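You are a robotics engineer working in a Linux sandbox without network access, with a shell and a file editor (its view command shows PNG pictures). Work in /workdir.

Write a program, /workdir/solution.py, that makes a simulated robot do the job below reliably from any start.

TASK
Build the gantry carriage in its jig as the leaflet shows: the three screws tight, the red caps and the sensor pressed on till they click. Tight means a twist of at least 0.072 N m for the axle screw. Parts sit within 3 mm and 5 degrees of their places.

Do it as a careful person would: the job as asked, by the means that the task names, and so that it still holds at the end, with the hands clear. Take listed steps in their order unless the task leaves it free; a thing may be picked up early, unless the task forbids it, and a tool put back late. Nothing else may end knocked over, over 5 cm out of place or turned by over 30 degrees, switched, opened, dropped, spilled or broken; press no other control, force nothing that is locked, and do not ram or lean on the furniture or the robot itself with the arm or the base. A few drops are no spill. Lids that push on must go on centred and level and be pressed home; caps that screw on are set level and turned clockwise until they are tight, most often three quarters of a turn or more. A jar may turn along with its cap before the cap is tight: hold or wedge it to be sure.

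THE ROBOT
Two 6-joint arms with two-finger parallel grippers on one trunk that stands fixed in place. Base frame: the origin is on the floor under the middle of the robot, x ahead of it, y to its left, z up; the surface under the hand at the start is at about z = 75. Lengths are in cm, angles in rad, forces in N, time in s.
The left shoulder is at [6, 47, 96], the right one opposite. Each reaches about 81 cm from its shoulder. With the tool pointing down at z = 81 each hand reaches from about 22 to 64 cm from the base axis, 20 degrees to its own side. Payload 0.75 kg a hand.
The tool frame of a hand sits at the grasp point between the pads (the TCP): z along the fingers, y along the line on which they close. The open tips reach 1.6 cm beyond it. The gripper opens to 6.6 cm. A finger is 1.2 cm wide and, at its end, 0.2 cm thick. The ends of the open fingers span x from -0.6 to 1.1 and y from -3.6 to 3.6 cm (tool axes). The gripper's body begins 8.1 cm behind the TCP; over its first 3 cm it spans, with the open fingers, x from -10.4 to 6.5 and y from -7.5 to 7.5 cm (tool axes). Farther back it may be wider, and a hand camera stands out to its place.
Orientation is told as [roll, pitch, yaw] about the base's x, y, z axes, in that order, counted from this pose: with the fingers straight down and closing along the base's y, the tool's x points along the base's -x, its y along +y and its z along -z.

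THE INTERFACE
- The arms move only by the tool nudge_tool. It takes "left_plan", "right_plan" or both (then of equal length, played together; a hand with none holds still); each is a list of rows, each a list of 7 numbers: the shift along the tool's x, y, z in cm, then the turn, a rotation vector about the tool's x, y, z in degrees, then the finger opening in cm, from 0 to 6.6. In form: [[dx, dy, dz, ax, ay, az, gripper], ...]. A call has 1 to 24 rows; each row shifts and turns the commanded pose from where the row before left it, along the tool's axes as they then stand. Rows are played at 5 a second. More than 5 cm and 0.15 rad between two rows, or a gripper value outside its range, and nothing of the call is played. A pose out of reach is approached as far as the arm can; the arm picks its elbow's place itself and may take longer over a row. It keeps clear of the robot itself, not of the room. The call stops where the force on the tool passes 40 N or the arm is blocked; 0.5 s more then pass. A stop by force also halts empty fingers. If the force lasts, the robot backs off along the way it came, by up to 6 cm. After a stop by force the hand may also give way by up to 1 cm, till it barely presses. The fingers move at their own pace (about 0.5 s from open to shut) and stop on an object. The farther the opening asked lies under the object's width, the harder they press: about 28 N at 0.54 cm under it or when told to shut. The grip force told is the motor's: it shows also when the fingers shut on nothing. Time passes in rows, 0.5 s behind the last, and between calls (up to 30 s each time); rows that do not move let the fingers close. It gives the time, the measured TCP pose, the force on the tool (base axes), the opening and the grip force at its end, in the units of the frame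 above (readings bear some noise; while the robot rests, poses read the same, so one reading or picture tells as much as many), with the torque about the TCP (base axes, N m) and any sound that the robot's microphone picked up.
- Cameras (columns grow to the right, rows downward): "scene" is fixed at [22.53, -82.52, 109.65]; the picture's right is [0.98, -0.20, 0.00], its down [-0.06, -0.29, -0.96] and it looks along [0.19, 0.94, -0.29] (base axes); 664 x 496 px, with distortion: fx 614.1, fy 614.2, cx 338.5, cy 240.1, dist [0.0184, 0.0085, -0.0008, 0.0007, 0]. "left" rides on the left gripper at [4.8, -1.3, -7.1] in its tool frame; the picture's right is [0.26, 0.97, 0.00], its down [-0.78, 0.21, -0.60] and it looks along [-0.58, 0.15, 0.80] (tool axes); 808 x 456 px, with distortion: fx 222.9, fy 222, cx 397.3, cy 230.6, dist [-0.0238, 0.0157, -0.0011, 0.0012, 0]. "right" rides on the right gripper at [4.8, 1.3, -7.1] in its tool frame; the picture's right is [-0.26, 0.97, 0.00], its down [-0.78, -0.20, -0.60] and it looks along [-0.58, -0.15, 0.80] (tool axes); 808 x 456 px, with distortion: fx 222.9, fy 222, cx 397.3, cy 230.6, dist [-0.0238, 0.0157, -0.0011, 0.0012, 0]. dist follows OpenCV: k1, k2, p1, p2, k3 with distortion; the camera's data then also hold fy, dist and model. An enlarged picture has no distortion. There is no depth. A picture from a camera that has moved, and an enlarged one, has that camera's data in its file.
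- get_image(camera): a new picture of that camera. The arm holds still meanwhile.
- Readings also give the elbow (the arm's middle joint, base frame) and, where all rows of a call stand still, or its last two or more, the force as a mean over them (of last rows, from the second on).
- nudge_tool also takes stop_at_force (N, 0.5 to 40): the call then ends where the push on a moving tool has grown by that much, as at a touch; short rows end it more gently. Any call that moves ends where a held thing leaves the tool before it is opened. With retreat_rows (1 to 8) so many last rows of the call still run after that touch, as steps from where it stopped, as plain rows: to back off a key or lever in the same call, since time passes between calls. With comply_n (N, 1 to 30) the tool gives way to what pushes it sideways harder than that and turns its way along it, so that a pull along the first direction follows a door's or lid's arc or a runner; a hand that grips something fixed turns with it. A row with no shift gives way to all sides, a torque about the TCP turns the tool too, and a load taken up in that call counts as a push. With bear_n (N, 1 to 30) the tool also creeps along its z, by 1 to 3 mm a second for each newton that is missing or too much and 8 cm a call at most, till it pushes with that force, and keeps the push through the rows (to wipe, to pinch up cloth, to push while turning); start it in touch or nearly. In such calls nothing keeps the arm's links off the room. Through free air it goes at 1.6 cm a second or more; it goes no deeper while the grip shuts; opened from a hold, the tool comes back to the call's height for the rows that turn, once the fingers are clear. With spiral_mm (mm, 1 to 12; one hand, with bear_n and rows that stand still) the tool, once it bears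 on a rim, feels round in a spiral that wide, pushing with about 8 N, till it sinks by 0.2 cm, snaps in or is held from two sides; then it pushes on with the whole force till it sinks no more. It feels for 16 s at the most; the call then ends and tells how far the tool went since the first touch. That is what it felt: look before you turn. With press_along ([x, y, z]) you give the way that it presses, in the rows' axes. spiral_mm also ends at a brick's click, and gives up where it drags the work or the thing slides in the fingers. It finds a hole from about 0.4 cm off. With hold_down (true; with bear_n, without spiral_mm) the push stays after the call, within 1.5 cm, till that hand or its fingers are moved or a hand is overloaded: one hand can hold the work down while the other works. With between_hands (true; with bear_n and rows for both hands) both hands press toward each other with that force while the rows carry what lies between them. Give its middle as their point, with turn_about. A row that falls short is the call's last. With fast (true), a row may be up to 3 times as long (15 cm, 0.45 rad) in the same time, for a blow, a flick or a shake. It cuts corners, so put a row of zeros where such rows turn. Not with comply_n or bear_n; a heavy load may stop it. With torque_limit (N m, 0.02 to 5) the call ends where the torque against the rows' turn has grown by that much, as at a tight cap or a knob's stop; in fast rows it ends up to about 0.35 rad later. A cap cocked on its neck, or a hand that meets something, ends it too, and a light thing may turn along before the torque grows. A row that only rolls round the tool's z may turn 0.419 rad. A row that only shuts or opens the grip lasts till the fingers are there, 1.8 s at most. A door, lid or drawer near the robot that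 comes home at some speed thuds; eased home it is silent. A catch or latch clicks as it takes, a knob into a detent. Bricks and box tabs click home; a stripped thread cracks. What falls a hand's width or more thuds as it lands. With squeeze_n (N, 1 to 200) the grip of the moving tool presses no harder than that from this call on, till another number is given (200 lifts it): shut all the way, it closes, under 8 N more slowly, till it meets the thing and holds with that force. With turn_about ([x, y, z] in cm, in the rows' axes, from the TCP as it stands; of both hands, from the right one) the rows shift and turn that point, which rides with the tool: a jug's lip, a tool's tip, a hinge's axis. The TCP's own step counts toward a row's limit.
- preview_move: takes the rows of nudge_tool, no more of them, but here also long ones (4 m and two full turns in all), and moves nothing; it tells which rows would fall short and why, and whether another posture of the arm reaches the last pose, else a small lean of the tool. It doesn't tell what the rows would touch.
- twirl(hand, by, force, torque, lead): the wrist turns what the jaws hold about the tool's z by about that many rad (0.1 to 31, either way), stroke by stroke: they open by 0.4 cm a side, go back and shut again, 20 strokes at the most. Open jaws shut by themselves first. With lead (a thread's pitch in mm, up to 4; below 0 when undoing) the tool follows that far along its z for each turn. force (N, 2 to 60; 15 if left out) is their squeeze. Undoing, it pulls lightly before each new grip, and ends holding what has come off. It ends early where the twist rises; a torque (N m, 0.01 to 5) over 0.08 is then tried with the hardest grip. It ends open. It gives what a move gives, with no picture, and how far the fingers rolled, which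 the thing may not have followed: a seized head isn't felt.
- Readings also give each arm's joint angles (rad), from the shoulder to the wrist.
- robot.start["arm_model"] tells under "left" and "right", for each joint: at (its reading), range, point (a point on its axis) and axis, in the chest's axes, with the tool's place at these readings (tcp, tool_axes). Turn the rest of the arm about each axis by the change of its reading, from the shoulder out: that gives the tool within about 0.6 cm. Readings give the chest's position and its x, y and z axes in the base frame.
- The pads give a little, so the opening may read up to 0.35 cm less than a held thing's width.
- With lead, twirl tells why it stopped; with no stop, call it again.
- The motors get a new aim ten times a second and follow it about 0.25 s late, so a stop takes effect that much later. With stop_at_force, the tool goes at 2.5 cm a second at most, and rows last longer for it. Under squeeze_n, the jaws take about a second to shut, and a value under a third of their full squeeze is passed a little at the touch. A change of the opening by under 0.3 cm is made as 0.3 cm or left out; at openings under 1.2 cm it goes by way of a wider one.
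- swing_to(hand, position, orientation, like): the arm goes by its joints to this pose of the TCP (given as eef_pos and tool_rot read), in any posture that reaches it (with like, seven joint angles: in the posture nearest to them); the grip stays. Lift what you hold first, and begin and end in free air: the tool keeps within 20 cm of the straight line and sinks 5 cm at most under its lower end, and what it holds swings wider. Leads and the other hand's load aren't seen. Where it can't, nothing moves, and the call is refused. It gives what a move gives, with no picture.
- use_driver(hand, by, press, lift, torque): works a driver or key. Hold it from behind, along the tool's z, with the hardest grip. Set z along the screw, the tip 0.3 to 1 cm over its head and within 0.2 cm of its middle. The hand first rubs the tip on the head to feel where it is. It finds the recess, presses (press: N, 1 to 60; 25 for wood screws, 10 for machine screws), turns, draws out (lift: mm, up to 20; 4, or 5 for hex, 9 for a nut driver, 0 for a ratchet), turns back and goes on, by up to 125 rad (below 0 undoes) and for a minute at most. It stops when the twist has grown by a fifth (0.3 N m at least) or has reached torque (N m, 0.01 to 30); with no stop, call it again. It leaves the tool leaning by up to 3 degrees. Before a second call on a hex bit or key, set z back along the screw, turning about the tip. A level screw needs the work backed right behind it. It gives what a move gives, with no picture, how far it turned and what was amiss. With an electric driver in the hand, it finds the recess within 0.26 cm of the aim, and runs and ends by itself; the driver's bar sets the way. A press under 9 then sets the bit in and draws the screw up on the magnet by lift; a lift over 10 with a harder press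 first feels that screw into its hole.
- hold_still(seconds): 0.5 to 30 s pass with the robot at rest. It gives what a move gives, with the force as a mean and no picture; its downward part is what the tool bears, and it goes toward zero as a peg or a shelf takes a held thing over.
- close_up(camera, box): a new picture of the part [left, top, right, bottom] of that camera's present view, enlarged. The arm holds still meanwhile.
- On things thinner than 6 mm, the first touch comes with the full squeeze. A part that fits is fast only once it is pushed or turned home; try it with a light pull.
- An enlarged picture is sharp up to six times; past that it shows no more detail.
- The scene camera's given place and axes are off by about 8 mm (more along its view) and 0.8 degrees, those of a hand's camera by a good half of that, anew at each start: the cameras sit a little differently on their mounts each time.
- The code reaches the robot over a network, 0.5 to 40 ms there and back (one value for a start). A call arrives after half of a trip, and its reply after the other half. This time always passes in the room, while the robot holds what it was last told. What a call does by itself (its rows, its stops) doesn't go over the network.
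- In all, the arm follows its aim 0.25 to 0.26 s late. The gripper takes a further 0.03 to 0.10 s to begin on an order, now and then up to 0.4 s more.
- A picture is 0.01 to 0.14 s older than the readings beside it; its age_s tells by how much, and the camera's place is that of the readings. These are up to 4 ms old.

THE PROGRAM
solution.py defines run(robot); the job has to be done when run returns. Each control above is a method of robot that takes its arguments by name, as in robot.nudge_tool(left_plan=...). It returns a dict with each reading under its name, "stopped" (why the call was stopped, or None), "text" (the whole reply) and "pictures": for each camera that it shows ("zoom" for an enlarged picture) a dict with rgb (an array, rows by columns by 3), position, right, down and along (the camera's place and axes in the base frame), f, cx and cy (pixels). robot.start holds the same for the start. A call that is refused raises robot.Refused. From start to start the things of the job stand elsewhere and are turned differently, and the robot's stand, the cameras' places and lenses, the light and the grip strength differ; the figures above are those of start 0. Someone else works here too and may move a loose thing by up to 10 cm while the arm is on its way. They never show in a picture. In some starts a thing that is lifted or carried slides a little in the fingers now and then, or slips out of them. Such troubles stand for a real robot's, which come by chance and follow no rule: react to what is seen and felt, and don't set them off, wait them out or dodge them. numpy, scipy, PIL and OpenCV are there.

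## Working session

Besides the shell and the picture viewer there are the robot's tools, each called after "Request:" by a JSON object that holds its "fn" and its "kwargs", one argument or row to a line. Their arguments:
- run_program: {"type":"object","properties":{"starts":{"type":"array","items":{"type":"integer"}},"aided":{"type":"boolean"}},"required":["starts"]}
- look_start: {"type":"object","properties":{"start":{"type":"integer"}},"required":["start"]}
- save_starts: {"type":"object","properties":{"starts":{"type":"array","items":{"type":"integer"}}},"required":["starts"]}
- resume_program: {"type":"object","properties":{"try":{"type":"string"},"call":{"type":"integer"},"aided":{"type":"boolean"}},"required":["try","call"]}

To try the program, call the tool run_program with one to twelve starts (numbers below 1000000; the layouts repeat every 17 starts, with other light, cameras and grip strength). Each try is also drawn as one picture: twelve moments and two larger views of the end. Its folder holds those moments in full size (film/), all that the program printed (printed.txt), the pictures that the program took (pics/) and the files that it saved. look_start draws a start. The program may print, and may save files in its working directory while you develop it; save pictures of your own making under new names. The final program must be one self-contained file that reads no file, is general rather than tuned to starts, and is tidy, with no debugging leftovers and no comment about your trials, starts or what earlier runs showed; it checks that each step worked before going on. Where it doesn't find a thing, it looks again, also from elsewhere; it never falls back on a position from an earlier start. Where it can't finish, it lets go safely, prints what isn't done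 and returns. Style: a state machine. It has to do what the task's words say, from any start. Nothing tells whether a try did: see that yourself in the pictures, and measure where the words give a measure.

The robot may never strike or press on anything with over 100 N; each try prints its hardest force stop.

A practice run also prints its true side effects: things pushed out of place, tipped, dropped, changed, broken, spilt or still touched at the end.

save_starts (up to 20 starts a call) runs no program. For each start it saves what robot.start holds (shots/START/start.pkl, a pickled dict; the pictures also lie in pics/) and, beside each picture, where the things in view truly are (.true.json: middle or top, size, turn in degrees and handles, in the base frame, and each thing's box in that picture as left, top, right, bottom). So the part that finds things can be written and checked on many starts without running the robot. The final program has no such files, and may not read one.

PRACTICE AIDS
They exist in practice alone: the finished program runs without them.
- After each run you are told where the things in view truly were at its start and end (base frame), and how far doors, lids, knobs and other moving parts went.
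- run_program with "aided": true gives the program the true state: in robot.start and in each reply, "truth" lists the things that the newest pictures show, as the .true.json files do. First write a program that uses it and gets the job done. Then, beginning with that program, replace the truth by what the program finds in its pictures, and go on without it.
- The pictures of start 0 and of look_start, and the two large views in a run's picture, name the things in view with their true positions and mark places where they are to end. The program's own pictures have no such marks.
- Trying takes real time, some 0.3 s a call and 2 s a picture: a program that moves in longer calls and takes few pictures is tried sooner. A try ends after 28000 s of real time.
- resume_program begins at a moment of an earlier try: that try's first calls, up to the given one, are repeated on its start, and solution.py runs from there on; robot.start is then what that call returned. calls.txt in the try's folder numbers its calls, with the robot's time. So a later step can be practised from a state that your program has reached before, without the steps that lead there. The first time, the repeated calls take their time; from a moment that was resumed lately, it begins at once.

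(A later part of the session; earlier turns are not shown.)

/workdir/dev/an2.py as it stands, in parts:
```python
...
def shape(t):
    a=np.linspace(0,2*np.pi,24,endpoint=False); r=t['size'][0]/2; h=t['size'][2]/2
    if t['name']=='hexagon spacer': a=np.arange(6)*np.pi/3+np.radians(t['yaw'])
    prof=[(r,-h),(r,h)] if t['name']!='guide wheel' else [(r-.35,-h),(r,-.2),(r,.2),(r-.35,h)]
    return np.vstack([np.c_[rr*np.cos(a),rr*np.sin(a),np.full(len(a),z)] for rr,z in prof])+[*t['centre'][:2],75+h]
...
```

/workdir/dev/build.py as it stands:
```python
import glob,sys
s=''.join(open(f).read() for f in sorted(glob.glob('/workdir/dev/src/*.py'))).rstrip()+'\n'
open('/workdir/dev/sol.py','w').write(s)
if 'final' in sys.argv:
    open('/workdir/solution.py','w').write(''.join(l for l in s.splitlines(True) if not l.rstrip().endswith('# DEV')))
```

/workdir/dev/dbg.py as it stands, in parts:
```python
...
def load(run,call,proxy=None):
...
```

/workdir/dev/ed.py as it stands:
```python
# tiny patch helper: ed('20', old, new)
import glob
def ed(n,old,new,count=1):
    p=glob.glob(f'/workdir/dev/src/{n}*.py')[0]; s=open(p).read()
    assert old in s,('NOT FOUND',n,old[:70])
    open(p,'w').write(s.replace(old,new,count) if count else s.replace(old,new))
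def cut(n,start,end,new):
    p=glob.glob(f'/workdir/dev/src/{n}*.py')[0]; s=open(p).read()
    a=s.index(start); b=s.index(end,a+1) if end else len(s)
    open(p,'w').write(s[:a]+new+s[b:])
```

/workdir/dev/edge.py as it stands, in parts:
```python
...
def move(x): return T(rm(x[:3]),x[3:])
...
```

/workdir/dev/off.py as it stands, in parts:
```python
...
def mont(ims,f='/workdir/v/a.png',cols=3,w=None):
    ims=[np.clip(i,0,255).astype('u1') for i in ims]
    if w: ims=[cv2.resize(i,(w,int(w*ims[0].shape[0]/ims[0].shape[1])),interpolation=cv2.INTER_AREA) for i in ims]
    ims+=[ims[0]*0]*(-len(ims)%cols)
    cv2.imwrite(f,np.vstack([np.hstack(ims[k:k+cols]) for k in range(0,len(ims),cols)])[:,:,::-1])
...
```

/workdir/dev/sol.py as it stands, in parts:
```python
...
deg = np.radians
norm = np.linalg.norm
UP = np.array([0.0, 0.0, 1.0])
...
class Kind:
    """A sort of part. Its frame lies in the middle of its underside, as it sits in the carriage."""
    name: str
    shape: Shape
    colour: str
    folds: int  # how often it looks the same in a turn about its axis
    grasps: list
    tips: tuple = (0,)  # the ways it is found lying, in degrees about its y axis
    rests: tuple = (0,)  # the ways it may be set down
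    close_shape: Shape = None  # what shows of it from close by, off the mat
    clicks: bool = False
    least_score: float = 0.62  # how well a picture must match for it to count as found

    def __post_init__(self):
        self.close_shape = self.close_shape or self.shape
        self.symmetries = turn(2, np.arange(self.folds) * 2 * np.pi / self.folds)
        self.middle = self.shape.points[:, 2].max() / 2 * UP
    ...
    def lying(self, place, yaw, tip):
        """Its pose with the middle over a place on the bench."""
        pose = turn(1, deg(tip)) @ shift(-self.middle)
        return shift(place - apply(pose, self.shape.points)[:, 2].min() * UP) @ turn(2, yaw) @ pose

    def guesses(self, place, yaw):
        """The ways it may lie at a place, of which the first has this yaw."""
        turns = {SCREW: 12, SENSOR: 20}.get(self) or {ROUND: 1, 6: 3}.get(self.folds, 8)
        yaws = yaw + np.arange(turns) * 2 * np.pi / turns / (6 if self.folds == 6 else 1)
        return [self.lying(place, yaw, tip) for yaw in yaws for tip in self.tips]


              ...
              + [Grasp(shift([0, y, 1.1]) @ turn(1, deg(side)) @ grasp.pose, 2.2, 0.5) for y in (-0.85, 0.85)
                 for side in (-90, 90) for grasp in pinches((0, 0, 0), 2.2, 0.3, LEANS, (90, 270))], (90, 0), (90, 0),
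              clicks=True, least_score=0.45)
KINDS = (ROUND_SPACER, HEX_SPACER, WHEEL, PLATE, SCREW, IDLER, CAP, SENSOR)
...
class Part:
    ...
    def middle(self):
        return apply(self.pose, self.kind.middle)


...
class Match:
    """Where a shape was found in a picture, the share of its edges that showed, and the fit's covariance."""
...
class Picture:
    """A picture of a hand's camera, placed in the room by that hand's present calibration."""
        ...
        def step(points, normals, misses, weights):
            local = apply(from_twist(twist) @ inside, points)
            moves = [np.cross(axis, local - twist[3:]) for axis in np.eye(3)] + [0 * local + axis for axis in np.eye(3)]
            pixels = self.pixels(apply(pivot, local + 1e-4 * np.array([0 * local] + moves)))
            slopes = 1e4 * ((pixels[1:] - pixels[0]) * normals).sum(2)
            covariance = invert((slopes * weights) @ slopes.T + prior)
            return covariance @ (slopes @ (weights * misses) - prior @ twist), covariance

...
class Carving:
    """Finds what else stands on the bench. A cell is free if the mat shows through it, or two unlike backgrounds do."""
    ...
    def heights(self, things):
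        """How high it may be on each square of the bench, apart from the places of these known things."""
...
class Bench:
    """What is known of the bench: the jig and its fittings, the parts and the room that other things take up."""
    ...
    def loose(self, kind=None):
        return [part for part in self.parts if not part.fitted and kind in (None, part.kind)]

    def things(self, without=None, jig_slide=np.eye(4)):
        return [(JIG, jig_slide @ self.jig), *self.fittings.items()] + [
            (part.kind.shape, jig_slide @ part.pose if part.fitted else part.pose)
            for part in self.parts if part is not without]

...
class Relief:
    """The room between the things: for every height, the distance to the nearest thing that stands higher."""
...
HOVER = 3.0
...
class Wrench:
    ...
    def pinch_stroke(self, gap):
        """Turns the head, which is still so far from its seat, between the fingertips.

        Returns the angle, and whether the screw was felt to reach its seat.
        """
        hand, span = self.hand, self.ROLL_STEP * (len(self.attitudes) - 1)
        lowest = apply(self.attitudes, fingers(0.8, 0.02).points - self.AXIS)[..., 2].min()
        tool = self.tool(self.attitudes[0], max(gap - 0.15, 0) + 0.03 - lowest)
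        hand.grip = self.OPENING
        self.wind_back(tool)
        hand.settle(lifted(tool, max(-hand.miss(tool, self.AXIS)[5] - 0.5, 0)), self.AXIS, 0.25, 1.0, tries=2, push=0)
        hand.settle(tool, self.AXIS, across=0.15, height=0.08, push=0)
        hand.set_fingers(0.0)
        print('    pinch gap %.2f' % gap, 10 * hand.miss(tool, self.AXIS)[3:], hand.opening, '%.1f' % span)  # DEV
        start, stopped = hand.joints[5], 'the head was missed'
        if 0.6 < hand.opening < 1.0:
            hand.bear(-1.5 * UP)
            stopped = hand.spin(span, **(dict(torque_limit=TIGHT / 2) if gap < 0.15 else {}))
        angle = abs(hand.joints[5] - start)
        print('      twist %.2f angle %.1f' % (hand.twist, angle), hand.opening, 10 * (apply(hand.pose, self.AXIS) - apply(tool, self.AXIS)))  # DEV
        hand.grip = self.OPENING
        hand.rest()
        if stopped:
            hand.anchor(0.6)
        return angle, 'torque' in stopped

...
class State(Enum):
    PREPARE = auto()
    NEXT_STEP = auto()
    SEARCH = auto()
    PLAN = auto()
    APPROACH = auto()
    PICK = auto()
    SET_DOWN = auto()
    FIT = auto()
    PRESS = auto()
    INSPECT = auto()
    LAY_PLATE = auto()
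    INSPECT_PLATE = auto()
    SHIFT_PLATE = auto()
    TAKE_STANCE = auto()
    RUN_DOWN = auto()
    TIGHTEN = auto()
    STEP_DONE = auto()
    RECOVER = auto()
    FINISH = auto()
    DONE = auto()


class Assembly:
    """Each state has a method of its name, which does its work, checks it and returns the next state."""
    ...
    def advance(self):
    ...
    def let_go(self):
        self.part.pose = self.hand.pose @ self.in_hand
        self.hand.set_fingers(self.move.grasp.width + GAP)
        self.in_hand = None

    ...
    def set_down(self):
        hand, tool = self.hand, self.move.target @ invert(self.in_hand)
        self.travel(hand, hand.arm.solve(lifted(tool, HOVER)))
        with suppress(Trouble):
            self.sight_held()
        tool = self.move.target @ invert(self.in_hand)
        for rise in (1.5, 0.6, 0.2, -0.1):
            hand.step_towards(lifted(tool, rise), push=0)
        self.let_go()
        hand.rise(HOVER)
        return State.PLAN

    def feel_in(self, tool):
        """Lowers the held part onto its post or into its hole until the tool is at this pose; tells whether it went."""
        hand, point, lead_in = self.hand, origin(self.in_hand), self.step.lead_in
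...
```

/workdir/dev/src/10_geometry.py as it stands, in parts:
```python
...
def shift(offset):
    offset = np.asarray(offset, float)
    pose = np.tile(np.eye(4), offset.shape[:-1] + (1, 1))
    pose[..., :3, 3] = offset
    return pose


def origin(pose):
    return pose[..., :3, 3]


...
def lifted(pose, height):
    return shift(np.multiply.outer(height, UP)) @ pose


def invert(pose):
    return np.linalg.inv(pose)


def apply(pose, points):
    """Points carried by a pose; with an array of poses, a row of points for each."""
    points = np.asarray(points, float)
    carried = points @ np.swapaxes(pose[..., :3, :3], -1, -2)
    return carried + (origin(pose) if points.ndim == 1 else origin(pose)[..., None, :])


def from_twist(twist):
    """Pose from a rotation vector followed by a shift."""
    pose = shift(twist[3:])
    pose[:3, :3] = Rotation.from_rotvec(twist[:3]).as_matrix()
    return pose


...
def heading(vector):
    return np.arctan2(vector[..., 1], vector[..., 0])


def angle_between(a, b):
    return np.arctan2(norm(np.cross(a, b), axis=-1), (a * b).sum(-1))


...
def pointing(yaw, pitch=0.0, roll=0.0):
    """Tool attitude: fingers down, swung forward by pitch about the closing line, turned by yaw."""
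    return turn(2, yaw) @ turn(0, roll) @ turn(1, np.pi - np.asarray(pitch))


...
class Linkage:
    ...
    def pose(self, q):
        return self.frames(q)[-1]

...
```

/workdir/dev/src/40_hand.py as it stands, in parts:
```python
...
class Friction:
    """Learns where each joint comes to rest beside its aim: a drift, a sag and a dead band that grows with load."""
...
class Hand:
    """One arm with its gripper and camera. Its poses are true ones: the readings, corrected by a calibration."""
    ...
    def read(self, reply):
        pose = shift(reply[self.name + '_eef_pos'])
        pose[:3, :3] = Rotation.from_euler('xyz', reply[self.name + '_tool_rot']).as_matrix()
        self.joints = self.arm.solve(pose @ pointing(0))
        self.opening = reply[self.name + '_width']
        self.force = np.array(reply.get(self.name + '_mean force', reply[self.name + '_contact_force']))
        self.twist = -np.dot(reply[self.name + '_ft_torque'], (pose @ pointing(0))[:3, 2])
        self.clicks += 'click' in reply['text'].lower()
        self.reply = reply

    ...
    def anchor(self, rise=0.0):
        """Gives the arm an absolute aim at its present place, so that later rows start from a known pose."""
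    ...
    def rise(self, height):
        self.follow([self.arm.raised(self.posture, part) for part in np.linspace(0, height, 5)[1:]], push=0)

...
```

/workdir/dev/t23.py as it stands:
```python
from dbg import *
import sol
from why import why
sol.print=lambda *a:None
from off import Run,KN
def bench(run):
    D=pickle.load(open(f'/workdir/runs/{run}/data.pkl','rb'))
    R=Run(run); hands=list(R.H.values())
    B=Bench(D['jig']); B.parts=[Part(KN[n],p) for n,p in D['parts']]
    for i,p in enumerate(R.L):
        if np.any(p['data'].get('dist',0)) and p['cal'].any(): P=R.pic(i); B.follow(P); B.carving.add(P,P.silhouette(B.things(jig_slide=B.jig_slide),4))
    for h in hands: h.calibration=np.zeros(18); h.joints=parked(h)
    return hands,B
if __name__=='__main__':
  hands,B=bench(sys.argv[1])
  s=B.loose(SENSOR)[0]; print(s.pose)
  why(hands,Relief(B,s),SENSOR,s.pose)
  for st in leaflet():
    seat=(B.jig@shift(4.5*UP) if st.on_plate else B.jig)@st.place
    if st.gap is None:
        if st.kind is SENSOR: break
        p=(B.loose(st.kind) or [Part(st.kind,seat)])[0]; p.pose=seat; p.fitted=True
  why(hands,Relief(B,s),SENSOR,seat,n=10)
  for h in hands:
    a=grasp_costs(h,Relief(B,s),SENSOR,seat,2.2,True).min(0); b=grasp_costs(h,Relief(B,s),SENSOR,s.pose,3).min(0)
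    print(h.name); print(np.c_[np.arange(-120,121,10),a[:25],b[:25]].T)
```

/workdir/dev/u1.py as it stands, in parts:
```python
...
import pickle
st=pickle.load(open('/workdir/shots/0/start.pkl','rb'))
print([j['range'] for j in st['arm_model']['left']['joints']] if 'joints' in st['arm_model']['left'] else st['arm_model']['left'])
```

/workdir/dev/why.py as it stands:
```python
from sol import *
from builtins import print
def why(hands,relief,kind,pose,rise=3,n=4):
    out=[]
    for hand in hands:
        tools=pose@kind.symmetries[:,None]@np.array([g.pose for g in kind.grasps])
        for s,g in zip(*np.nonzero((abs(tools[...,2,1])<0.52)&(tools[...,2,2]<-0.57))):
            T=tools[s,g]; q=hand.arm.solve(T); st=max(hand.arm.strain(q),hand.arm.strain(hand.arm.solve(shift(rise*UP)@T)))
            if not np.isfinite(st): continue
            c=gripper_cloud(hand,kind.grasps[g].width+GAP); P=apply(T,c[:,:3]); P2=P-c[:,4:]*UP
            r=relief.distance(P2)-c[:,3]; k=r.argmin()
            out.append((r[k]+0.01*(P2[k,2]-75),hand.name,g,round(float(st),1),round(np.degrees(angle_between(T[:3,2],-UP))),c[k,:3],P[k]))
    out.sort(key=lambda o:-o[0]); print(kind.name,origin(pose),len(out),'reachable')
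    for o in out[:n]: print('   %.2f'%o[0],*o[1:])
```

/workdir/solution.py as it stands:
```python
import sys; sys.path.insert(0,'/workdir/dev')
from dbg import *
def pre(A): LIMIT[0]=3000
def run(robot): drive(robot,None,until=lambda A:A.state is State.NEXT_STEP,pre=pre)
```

```bash
cd /workdir/dev; cat > p.py <<'E'
from ed import *
ed('25',"""(90, 0), (90, 0),
""","""(90, 0), (90, 0, 20),
""")
ed('25',"rests: tuple = (0,)  # the ways it may be set down","rests: tuple = (0,)  # the ways it may be set down; from nearly upright it rights itself")
ed('90',"""        self.let_go()
        hand.rise(HOVER)
        return State.PLAN
""","""        self.let_go()
        hand.rise(HOVER)
        if angle_between(part.pose[:3, 2], UP) < deg(35):
            part.pose = part.kind.lying(np.r_[part.middle[:2], self.bench.level], heading(part.pose[:3, 1]) - np.pi / 2, 0)
        return State.PLAN
""")
ed('90',"hand, tool = self.hand, self.move.target @ invert(self.in_hand)","hand, part, tool = self.hand, self.part, self.move.target @ invert(self.in_hand)")
E
python3 p.py; python3 build.py; timeout 550 python3 t7.py 049_start105 049_start110 049_start11; cat topdown.py | head -30; ls ../shots/3/pics
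```

```text
049_start105  sp:l1 sp:l3 sp:l2 wh:l1 wh:l3 wh:NONE sp:l5 sp:INF[[56.0, -5.0]] sp:l3 pl:l1 sc:l9l3 [l 55 0] sc:r10r4 [l 55 9] sc:r10l3 [l 55 0] id:r6 id:l8 se:r10l2{l10} ca:r4{l0} ca:r8{l5} 12s
049_start110  sp:r3 sp:r5 sp:r2 wh:l2 wh:l5 wh:l3 sp:l3 sp:INF[[65.0, -16.0]] sp:r5 pl:l3 sc:l10l4 [r 55 12] sc:r9r3 [r 55 0] sc:l10r3 [r 55 0] id:r1 id:r1 se:r11r2{r15} ca:r2{r10} ca:r6{r0} 12s
049_start11  sp:l1 sp:l2 sp:l2 wh:l1 wh:l1 wh:l1 sp:l1 sp:l2 sp:INF[[60.0, 3.0]] pl:l1 sc:r9l3 [l 55 0] sc:r4 [l 55 7] sc:r4 [l 55 0] id:l1 id:INF[[56.0, -0.0]] se:l18l10l1{l10} ca:l1{l0} ca:r2{l0} 11s
import json,pickle,numpy as np,cv2
def proj(p,P):
    R=np.array([p['right'],p['down'],p['along']]); q=(P-np.array(p['position']))@R.T
    x=q[...,0]/q[...,2]; y=q[...,1]/q[...,2]
    if 'dist' in p:
        k1,k2,p1,p2,k3=p['dist']; r2=x*x+y*y; g=1+k1*r2+k2*r2*r2
        x,y=x*g+2*p1*x*y+p2*(r2+2*x*x), y*g+p1*(r2+2*y*y)+2*p2*x*y
    return p['f']*x+p['cx'], p.get('fy',p['f'])*y+p['cy'], q[...,2]
S=6
ims=[]
for i in range(17):
    d=pickle.load(open(f'shots/{i}/start.pkl','rb'))
    X,Y=np.meshgrid(np.arange(80,10,-1/S),np.arange(55,-55,-1/S),indexing='ij')
    P=np.stack([X,Y,np.full_like(X,75.0)],-1)
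    p=d['pictures']['scene']
    u,v,z=proj(p,P)
    im=cv2.remap(p['rgb'][:,:,::-1].copy(),u.astype('f4'),v.astype('f4'),cv2.INTER_LINEAR)
    for t in json.load(open(f'shots/{i}/pics/000_scene.true.json'))['things']:
        c=(int((55-t['centre'][1])*S),int((80-t['centre'][0])*S))
        cv2.circle(im,c,3,(0,255,255),-1); cv2.putText(im,t['name'].split()[0][0]+t['name'].split()[1][0],(c[0]+4,c[1]),0,.4,(0,255,255),1)
    for x in range(20,80,10): cv2.putText(im,str(x),(0,(80-x)*S),0,.4,(255,255,255),1)
    for y in range(-50,60,10): cv2.putText(im,str(y),((55-y)*S,415),0,.4,(255,255,255),1)
    cv2.putText(im,str(i),(30,30),0,1,(0,255,255),2)
    ims.append(im)
ims.append(np.zeros_like(im))
cv2.imwrite('v/td0.png',np.vstack([np.hstack(ims[k:k+3]) for k in (0,3,6)]))
cv2.imwrite('v/td1.png',np.vstack([np.hstack(ims[k:k+3]) for k in (9,12,15)]))
000_left.json
000_left.png
000_left.true.json
000_right.json
000_right.png
000_right.true.json
000_scene.json
000_scene.png
000_scene.true.json
```

```bash
cd /workdir/dev; cat > t24.py <<'E'
from t23 import *
from off import mont
ims=[]
for run in sys.argv[1:]:
    hands,B=bench(run); H=B.carving.heights(B.things())
    S=14; im=np.zeros((H.shape[0]*S,H.shape[1]*S,3),'u1')
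    for i,j in np.argwhere(H>0):
        im[i*S:(i+1)*S,j*S:(j+1)*S]=(40+8*H[i,j],60,60); cv2.putText(im,'%d'%H[i,j],(j*S,i*S+11),0,.3,(255,255,255),1)
    for sh,po in B.things():
        for so in sh.solids:
            P=(apply(po,so)[:,:2]-Carving.CORNER)*S; cv2.polylines(im,[cv2.convexHull(P[:,::-1].astype('i4'))],True,(255,255,0))
    im=im[25*S:,22*S:102*S].copy(); cv2.putText(im,run,(5,20),0,.6,(255,255,255),1)
    for y in range(-40,40,10): cv2.putText(im,str(y),((y+40)*S,im.shape[0]-5),0,.5,(0,255,255),1)
    for x in range(50,84,10): cv2.putText(im,str(x),(0,(x-43)*S),0,.5,(0,255,255),1)
    ims.append(im)
mont(ims,cols=1)
E
python3 t24.py 049_start105 049_start110 049_start11
```

```text
(no output)
```

View /workdir/v/a.png

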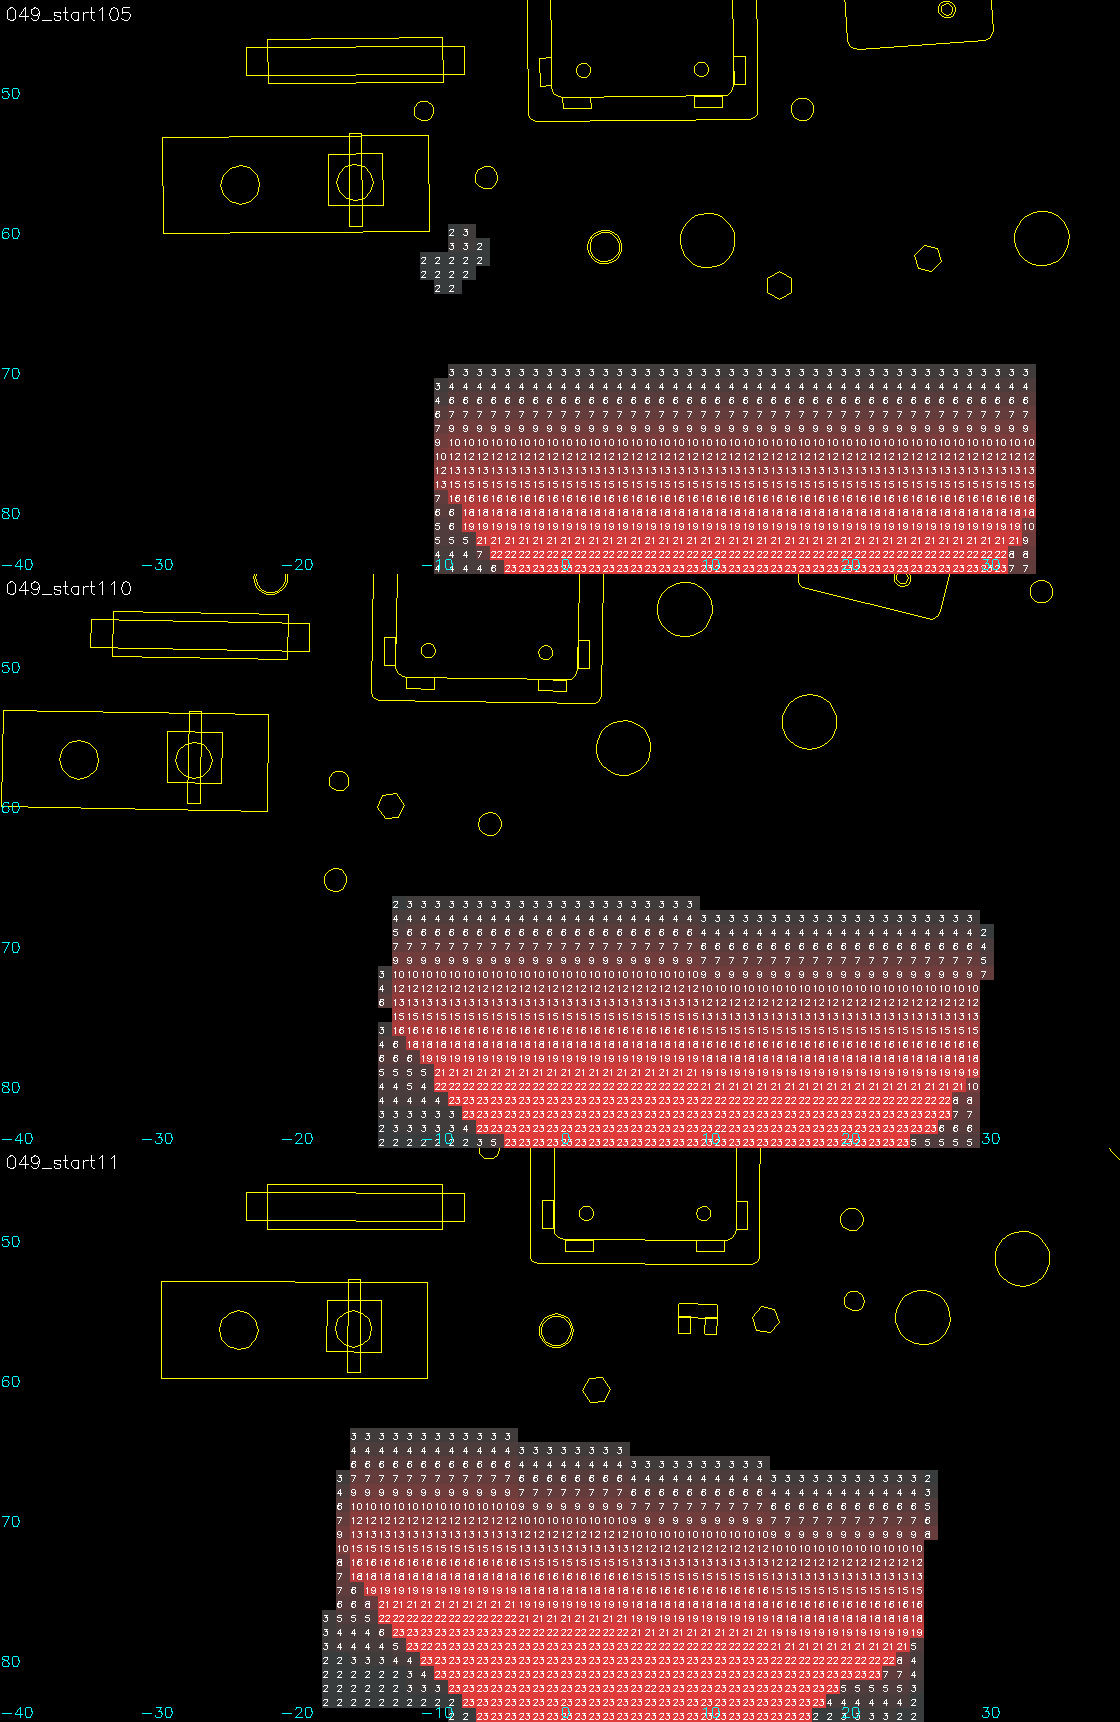

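```bash
cd /workdir/dev; cat > t25.py <<'E'
from t23 import *
for a in sys.argv[1:]:
    run,*xy=a.split(':'); hands,B=bench(run); print(run,origin(B.jig))
    for c in xy:
        x,y=map(float,c.split(',')); s=min(B.loose(),key=lambda p:norm(p.middle[:2]-[x,y]))
        pose=lifted(s.pose,B.level-apply(s.pose,s.kind.shape.points)[:,2].min())
        for h in hands: why([h],Relief(B,s),s.kind,pose,n=3)
E
python3 t25.py 049_start105:56,-5 049_start110:65,-16 049_start11:60,3:56,0 049_start112:58,-33:32,-10 049_start116:57,-1 049_start111:48,-3:40,-25
```

```text
049_start105 [44.39  5.87 74.98]
round spacer [55.7  -5.25 74.98] 4 reachable
   -0.59 left 18 2.3 45 [ 7.58 -2.98 -7.82] [44.93 -0.02 77.02]
   -0.59 left 18 2.3 45 [ 5.71 -4.42 -5.9 ] [47.   -0.43 76.97]
   -0.69 left 0 2.4 45 [-10.4  -2.5 -10.6] [45.05  7.07 76.45]
round spacer [55.7  -5.25 74.98] 63 reachable
   -0.63 right 14 0.5 25 [-2.38 -4.73 -4.65] [57.24 -9.72 82.23]
   -0.63 right 14 1.4 25 [-2.38 -4.73 -4.65] [56.04 -9.97 82.23]
   -0.63 right 13 1.8 20 [-2.38 -4.73 -4.65] [57.79 -9.53 82.21]
049_start110 [44.96 -5.15 75.03]
round spacer [ 64.86 -16.03  75.03] 0 reachable
round spacer [ 64.86 -16.03  75.03] 46 reachable
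   -0.61 right 15 0.3 30 [  3.   -7.5 -10.6] [ 59.   -25.53  84.72]
   -0.63 right 14 2.9 25 [ 2.37 -4.75 -7.05] [ 59.58 -20.88  82.45]
   -0.63 right 17 1.0 40 [ 0.83 -7.5  -8.1 ] [ 56.8  -21.76  82.62]
049_start11 [44.07  6.09 75.01]
hexagon spacer [60.3   2.62 75.01] 5 reachable
   0.52 left 17 1.0 40 [ 7.1  -4.78 -7.82] [48.28  3.44 78.35]
   -0.59 left 18 1.0 45 [ 7.58 -2.98 -7.82] [48.63  5.28 77.04]
   -0.69 left 2 2.1 35 [-10.4  -2.5  -8.1] [48.76 11.38 77.21]
hexagon spacer [60.3   2.62 75.01] 0 reachable
belt idler [56.05 -0.26 75.01] 25 reachable
   1.32 left 3 2.2 30 [-10.4   2.5  -8.1] [42.7   4.68 78.59]
   0.39 left 16 1.1 35 [ 2.13 -5.13 -4.65] [49.21  1.41 79.73]
   0.33 left 17 2.0 40 [ 7.1  -4.78 -7.82] [48.65  9.16 78.52]
belt idler [56.05 -0.26 75.01] 29 reachable
   0.24 right 2 1.7 35 [-2.81 -5.15 -5.85] [48.28  3.05 79.88]
   -0.07 right 16 2.3 35 [ 5.71  4.42 -5.9 ] [46.74  1.89 78.69]
   -0.56 right 17 0.9 40 [ 4.08  3.99 -7.15] [47.07  1.53 79.95]
049_start112 [39.25 -9.29 75.06]
belt idler [ 57.89 -32.79  75.06] 0 reachable
belt idler [ 57.89 -32.79  75.06] 309 reachable
   -0.24 right 5 2.7 20 [ 8.53 -0.63 -7.82] [ 53.82 -30.64  87.27]
   -0.49 right 6 2.0 15 [ 8.53 -0.63 -7.82] [ 52.49 -31.42  86.83]
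   -0.49 right 6 1.0 15 [ 8.53 -0.63 -7.82] [ 53.03 -30.07  86.83]
axle screw [ 30.99 -10.41  76.1 ] 99 reachable
   -0.11 left 0 0.8 15 [-0.11  0.9   1.65] [ 32.04 -10.95  75.6 ]
   -0.11 left 134 0.8 15 [-0.11 -0.9   1.65] [ 32.85 -10.41  75.5 ]
   -0.11 left 3 0.7 17 [0.87 0.9  1.65] [ 32.83 -10.43  75.48]
axle screw [ 30.99 -10.41  76.1 ] 163 reachable
   -0.11 right 0 0.3 15 [-0.11  0.9   1.65] [ 32.04 -10.95  75.6 ]
   -0.11 right 134 0.0 15 [-0.11 -0.9   1.65] [ 32.85 -10.41  75.5 ]
   -0.11 right 3 0.4 17 [0.87 0.9  1.65] [ 32.83 -10.43  75.48]
049_start116 [39.42  1.04 75.02]
axle screw [57.86 -0.92 75.25] 0 reachable
axle screw [57.86 -0.92 75.25] 95 reachable
   1.24 right 39 1.2 33 [ 7.58  2.98 -7.82] [45.39 -2.77 79.45]
   1.23 right 40 1.1 33 [ 7.58  2.98 -7.82] [45.26 -2.82 79.37]
   0.98 right 41 1.0 33 [ 7.58  2.98 -7.82] [45.14 -2.87 79.28]
049_start111 [39.39 -8.85 75.03]
axle screw [47.28 -3.11 76.07] 100 reachable
   -0.11 left 21 1.4 43 [-0.11 -1.06  1.65] [46.71 -2.15 75.51]
   -0.12 left 15 1.0 33 [-0.11 -1.06  1.65] [46.72 -2.19 75.4 ]
   -0.12 left 132 3.0 15 [-0.11  1.06  1.65] [47.43 -1.1  74.98]
axle screw [47.28 -3.11 76.07] 0 reachable
axle screw [ 40.08 -25.84  75.26] 0 reachable
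axle screw [ 40.08 -25.84  75.26] 453 reachable
   -0.15 right 99 0.0 27 [-0.22  1.19  1.35] [ 38.28 -24.32  75.02]
   -0.15 right 105 0.7 31 [-0.22  0.93  1.35] [ 38.61 -24.12  75.02]
   -0.15 right 40 0.4 35 [ 0.93 -1.19  1.35] [ 38.36 -24.53  75.01]
```

```bash
cd /workdir/dev; cat > mock.py <<'E'
# dry run of the state machine on a kinematic stand-in: catches plain programming errors
import sys,traceback
from t23 import *
import builtins
class Mock:
    class Refused(Exception): pass
    def __init__(s,start):
        s.start=start; s.pose={}; s.w={}; s.calls=0
        for n,side in(('left',1),('right',-1)):
            s.pose[n]=shift([29,45*side,103])@pointing(0); s.w[n]=0.
    def reply(s,stopped=None,text=''):
        s.calls+=1; r=dict(text=text,stopped=stopped,time_s=0,pictures={k:s.start['pictures']['left'] for k in('left','right','zoom')})
        for n in s.pose:
            r[n+'_eef_pos']=origin(s.pose[n]); r[n+'_tool_rot']=Rotation.from_matrix((s.pose[n]@pointing(0))[:3,:3]).as_euler('xyz')
            r[n+'_width']=s.w[n]; r[n+'_contact_force']=np.zeros(3); r[n+'_ft_torque']=np.zeros(3)
        return r
    def swing_to(s,hand,position,orientation,like):
        assert np.isfinite(position).all()
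        p=shift(position); p[:3,:3]=Rotation.from_euler('xyz',orientation).as_matrix(); s.pose[hand]=p@pointing(0); return s.reply()
    def nudge_tool(s,left_plan=None,right_plan=None,**k):
        n='left' if left_plan else 'right'; rows=left_plan or right_plan; assert len(rows)<=24 and np.isfinite(rows).all()
        for r in rows: s.pose[n]=s.pose[n]@from_twist(np.r_[deg(r[3:6]),r[:3]]); assert 0<=r[6]<=6.6
        g=rows[-1][6]; st=A.state.name
        if g==0 and st=='RUN_DOWN': g=0.77
        elif g==0 and A.move and st not in('PRESS','INSPECT'): g=A.move.grasp.width-0.12
        s.w[n]=g
        return s.reply('torque' if 'torque_limit' in k else None,'click' if st=='PRESS' else '')
    def get_image(s,**k): return s.reply()
    close_up=get_image
for run in sys.argv[1:]:
    hands,B=bench(run); R=Mock(pickle.load(open(f'/workdir/shots/0/start.pkl','rb'))); A=Assembly(R); A.bench=B; A.state=State.NEXT_STEP
    Picture.__init__=dbg_init=__import__('dbg')._init
    Picture.match=lambda self,shape,guess,*a,**k: Match(guess,0.9)
    Picture.match_screw=lambda self,guesses,*a,**k: Match(guesses[0],0.9)
    Picture.slide_onto=lambda *a,**k:(np.zeros(3),0,1)
    Bench.scan=lambda *a:None; Friction.offset=lambda *a:np.zeros(6); Hand.COMPLIANCE=Hand.COMPLIANCE*0.01
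    GAPS={}
    def head(self): k=self.step.name.split()[-2]; GAPS[k]=max(GAPS.get(k,0.57)-0.07,0); return GAPS[k]
    Assembly.sight_head=head
    sol.print=lambda *a: builtins.print(*a) if a[0][0]!=' ' or 'move' in a[0] else None
    for h in A.hands: h.read(R.reply()); h.anchor()
    t0=time.time(); seq=[]
    while A.state is not State.DONE: seq.append(A.state.name); A.advance()
    print(run,'left',len(A.steps),'calls',R.calls,'%.0fs'%(time.time()-t0),dict(Counter(seq)))
E
timeout 550 python3 mock.py 049_start115
```

```text
    move left True 2.7 [37.64 29.18 75.  ] [48.16 -0.5  76.45] tilts [25, 25]
    unmoved 0.90
    move right True 1.8 [31.44  0.71 75.03] [48.16 -8.9  76.45] tilts [20, 20]
    unmoved 0.90
    move left True 2.4 [46.73 23.63 74.9 ] [40.96 -4.7  76.45] tilts [20, 20]
    unmoved 0.90
    move left True 1.8 [39.51 34.79 75.13] [48.16 -0.5  77.45] tilts [25, 25]
    unmoved 0.90
    move left True 5.5 [45.2  14.75 75.14] [48.16 -8.9  77.45] tilts [35, 35]
    unmoved 0.90
    move left True 2.2 [58.81 18.37 75.24] [40.96 -4.7  77.45] tilts [25, 25]
    unmoved 0.90
    move left True 3.3 [57.17 12.93 75.25] [48.16 -0.5  78.55] tilts [25, 25]
    unmoved 0.90
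    move right True 4.1 [56.85 -2.75 75.  ] [48.16 -8.9  78.55] tilts [30, 30]
    unmoved 0.90
    move left True 3.3 [66.38 27.22 74.96] [40.96 -4.7  78.55] tilts [25, 25]
    unmoved 0.90
    move left True 2.9 [31.76 14.66 75.3 ] [44.56 -4.7  79.55] tilts [30, 30]
    unmoved 0.90
    move right True 9.5 [ 28.8  -15.47  75.27] [48.16 -0.5  79.55] tilts [38, 40]
    unmoved 0.90
    move right False 10.0 [ 52.2  -16.17  75.27] [25.32  0.39 75.27] tilts [3, 3]
    unmoved 0.90
    move right True 3.0 [25.32  0.39 75.17] [48.16 -8.9  79.55] tilts [38, 40]
    unmoved 0.90
    move left False 14.7 [56.66  3.94 75.27] [25.32  0.39 75.27] tilts [19, 13]
    unmoved 0.90
    move right True 2.9 [25.32  0.39 75.17] [40.96 -4.7  79.55] tilts [38, 40]
    unmoved 0.90
    move right True 1.5 [ 45.16 -37.64  74.45] [42.56 -0.9  80.35] tilts [20, 20]
    unmoved 0.90
    move right True 3.1 [ 54.98 -10.79  74.59] [42.56 -8.5  80.35] tilts [15, 15]
    unmoved 0.90
    move right False 11.2 [ 41.17 -19.04  75.46] [ 31.32 -18.18  75.3 ] tilts [20, 50]
    unmoved 0.90
    move right True 1.5 [ 31.   -18.    75.05] [48.36 -4.7  80.15] tilts [20, 20]
    unmoved 0.90
    move right True 1.7 [ 40.69 -37.82  74.97] [42.56 -0.9  81.75] tilts [20, 20]
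    unmoved 0.90
    move right True 1.3 [30.79 -5.75 74.97] [42.56 -8.5  81.75] tilts [15, 15]
    unmoved 0.90
049_start115 left 0 calls 735 20s {'NEXT_STEP': 25, 'PLAN': 21, 'APPROACH': 21, 'PICK': 21, 'FIT': 17, 'INSPECT': 17, 'STEP_DONE': 24, 'LAY_PLATE': 1, 'INSPECT_PLATE': 1, 'TAKE_STANCE': 6, 'RUN_DOWN': 6, 'SET_DOWN': 3, 'TIGHTEN': 3, 'PRESS': 3, 'FINISH': 1}
```

```bash
cd /workdir; dev/rs 0 0 False "LIMIT[0]=6000"; cat solution.py; free -m
```

```text
import sys; sys.path.insert(0,'/workdir/dev')
from dbg import *
def pre(A): LIMIT[0]=6000
def run(robot): drive(robot,None,until=lambda A:False,pre=pre)
               total        used        free      shared  buff/cache   available
Mem:            3984         340        3262          13         611        3644
Swap:              0           0           0
```

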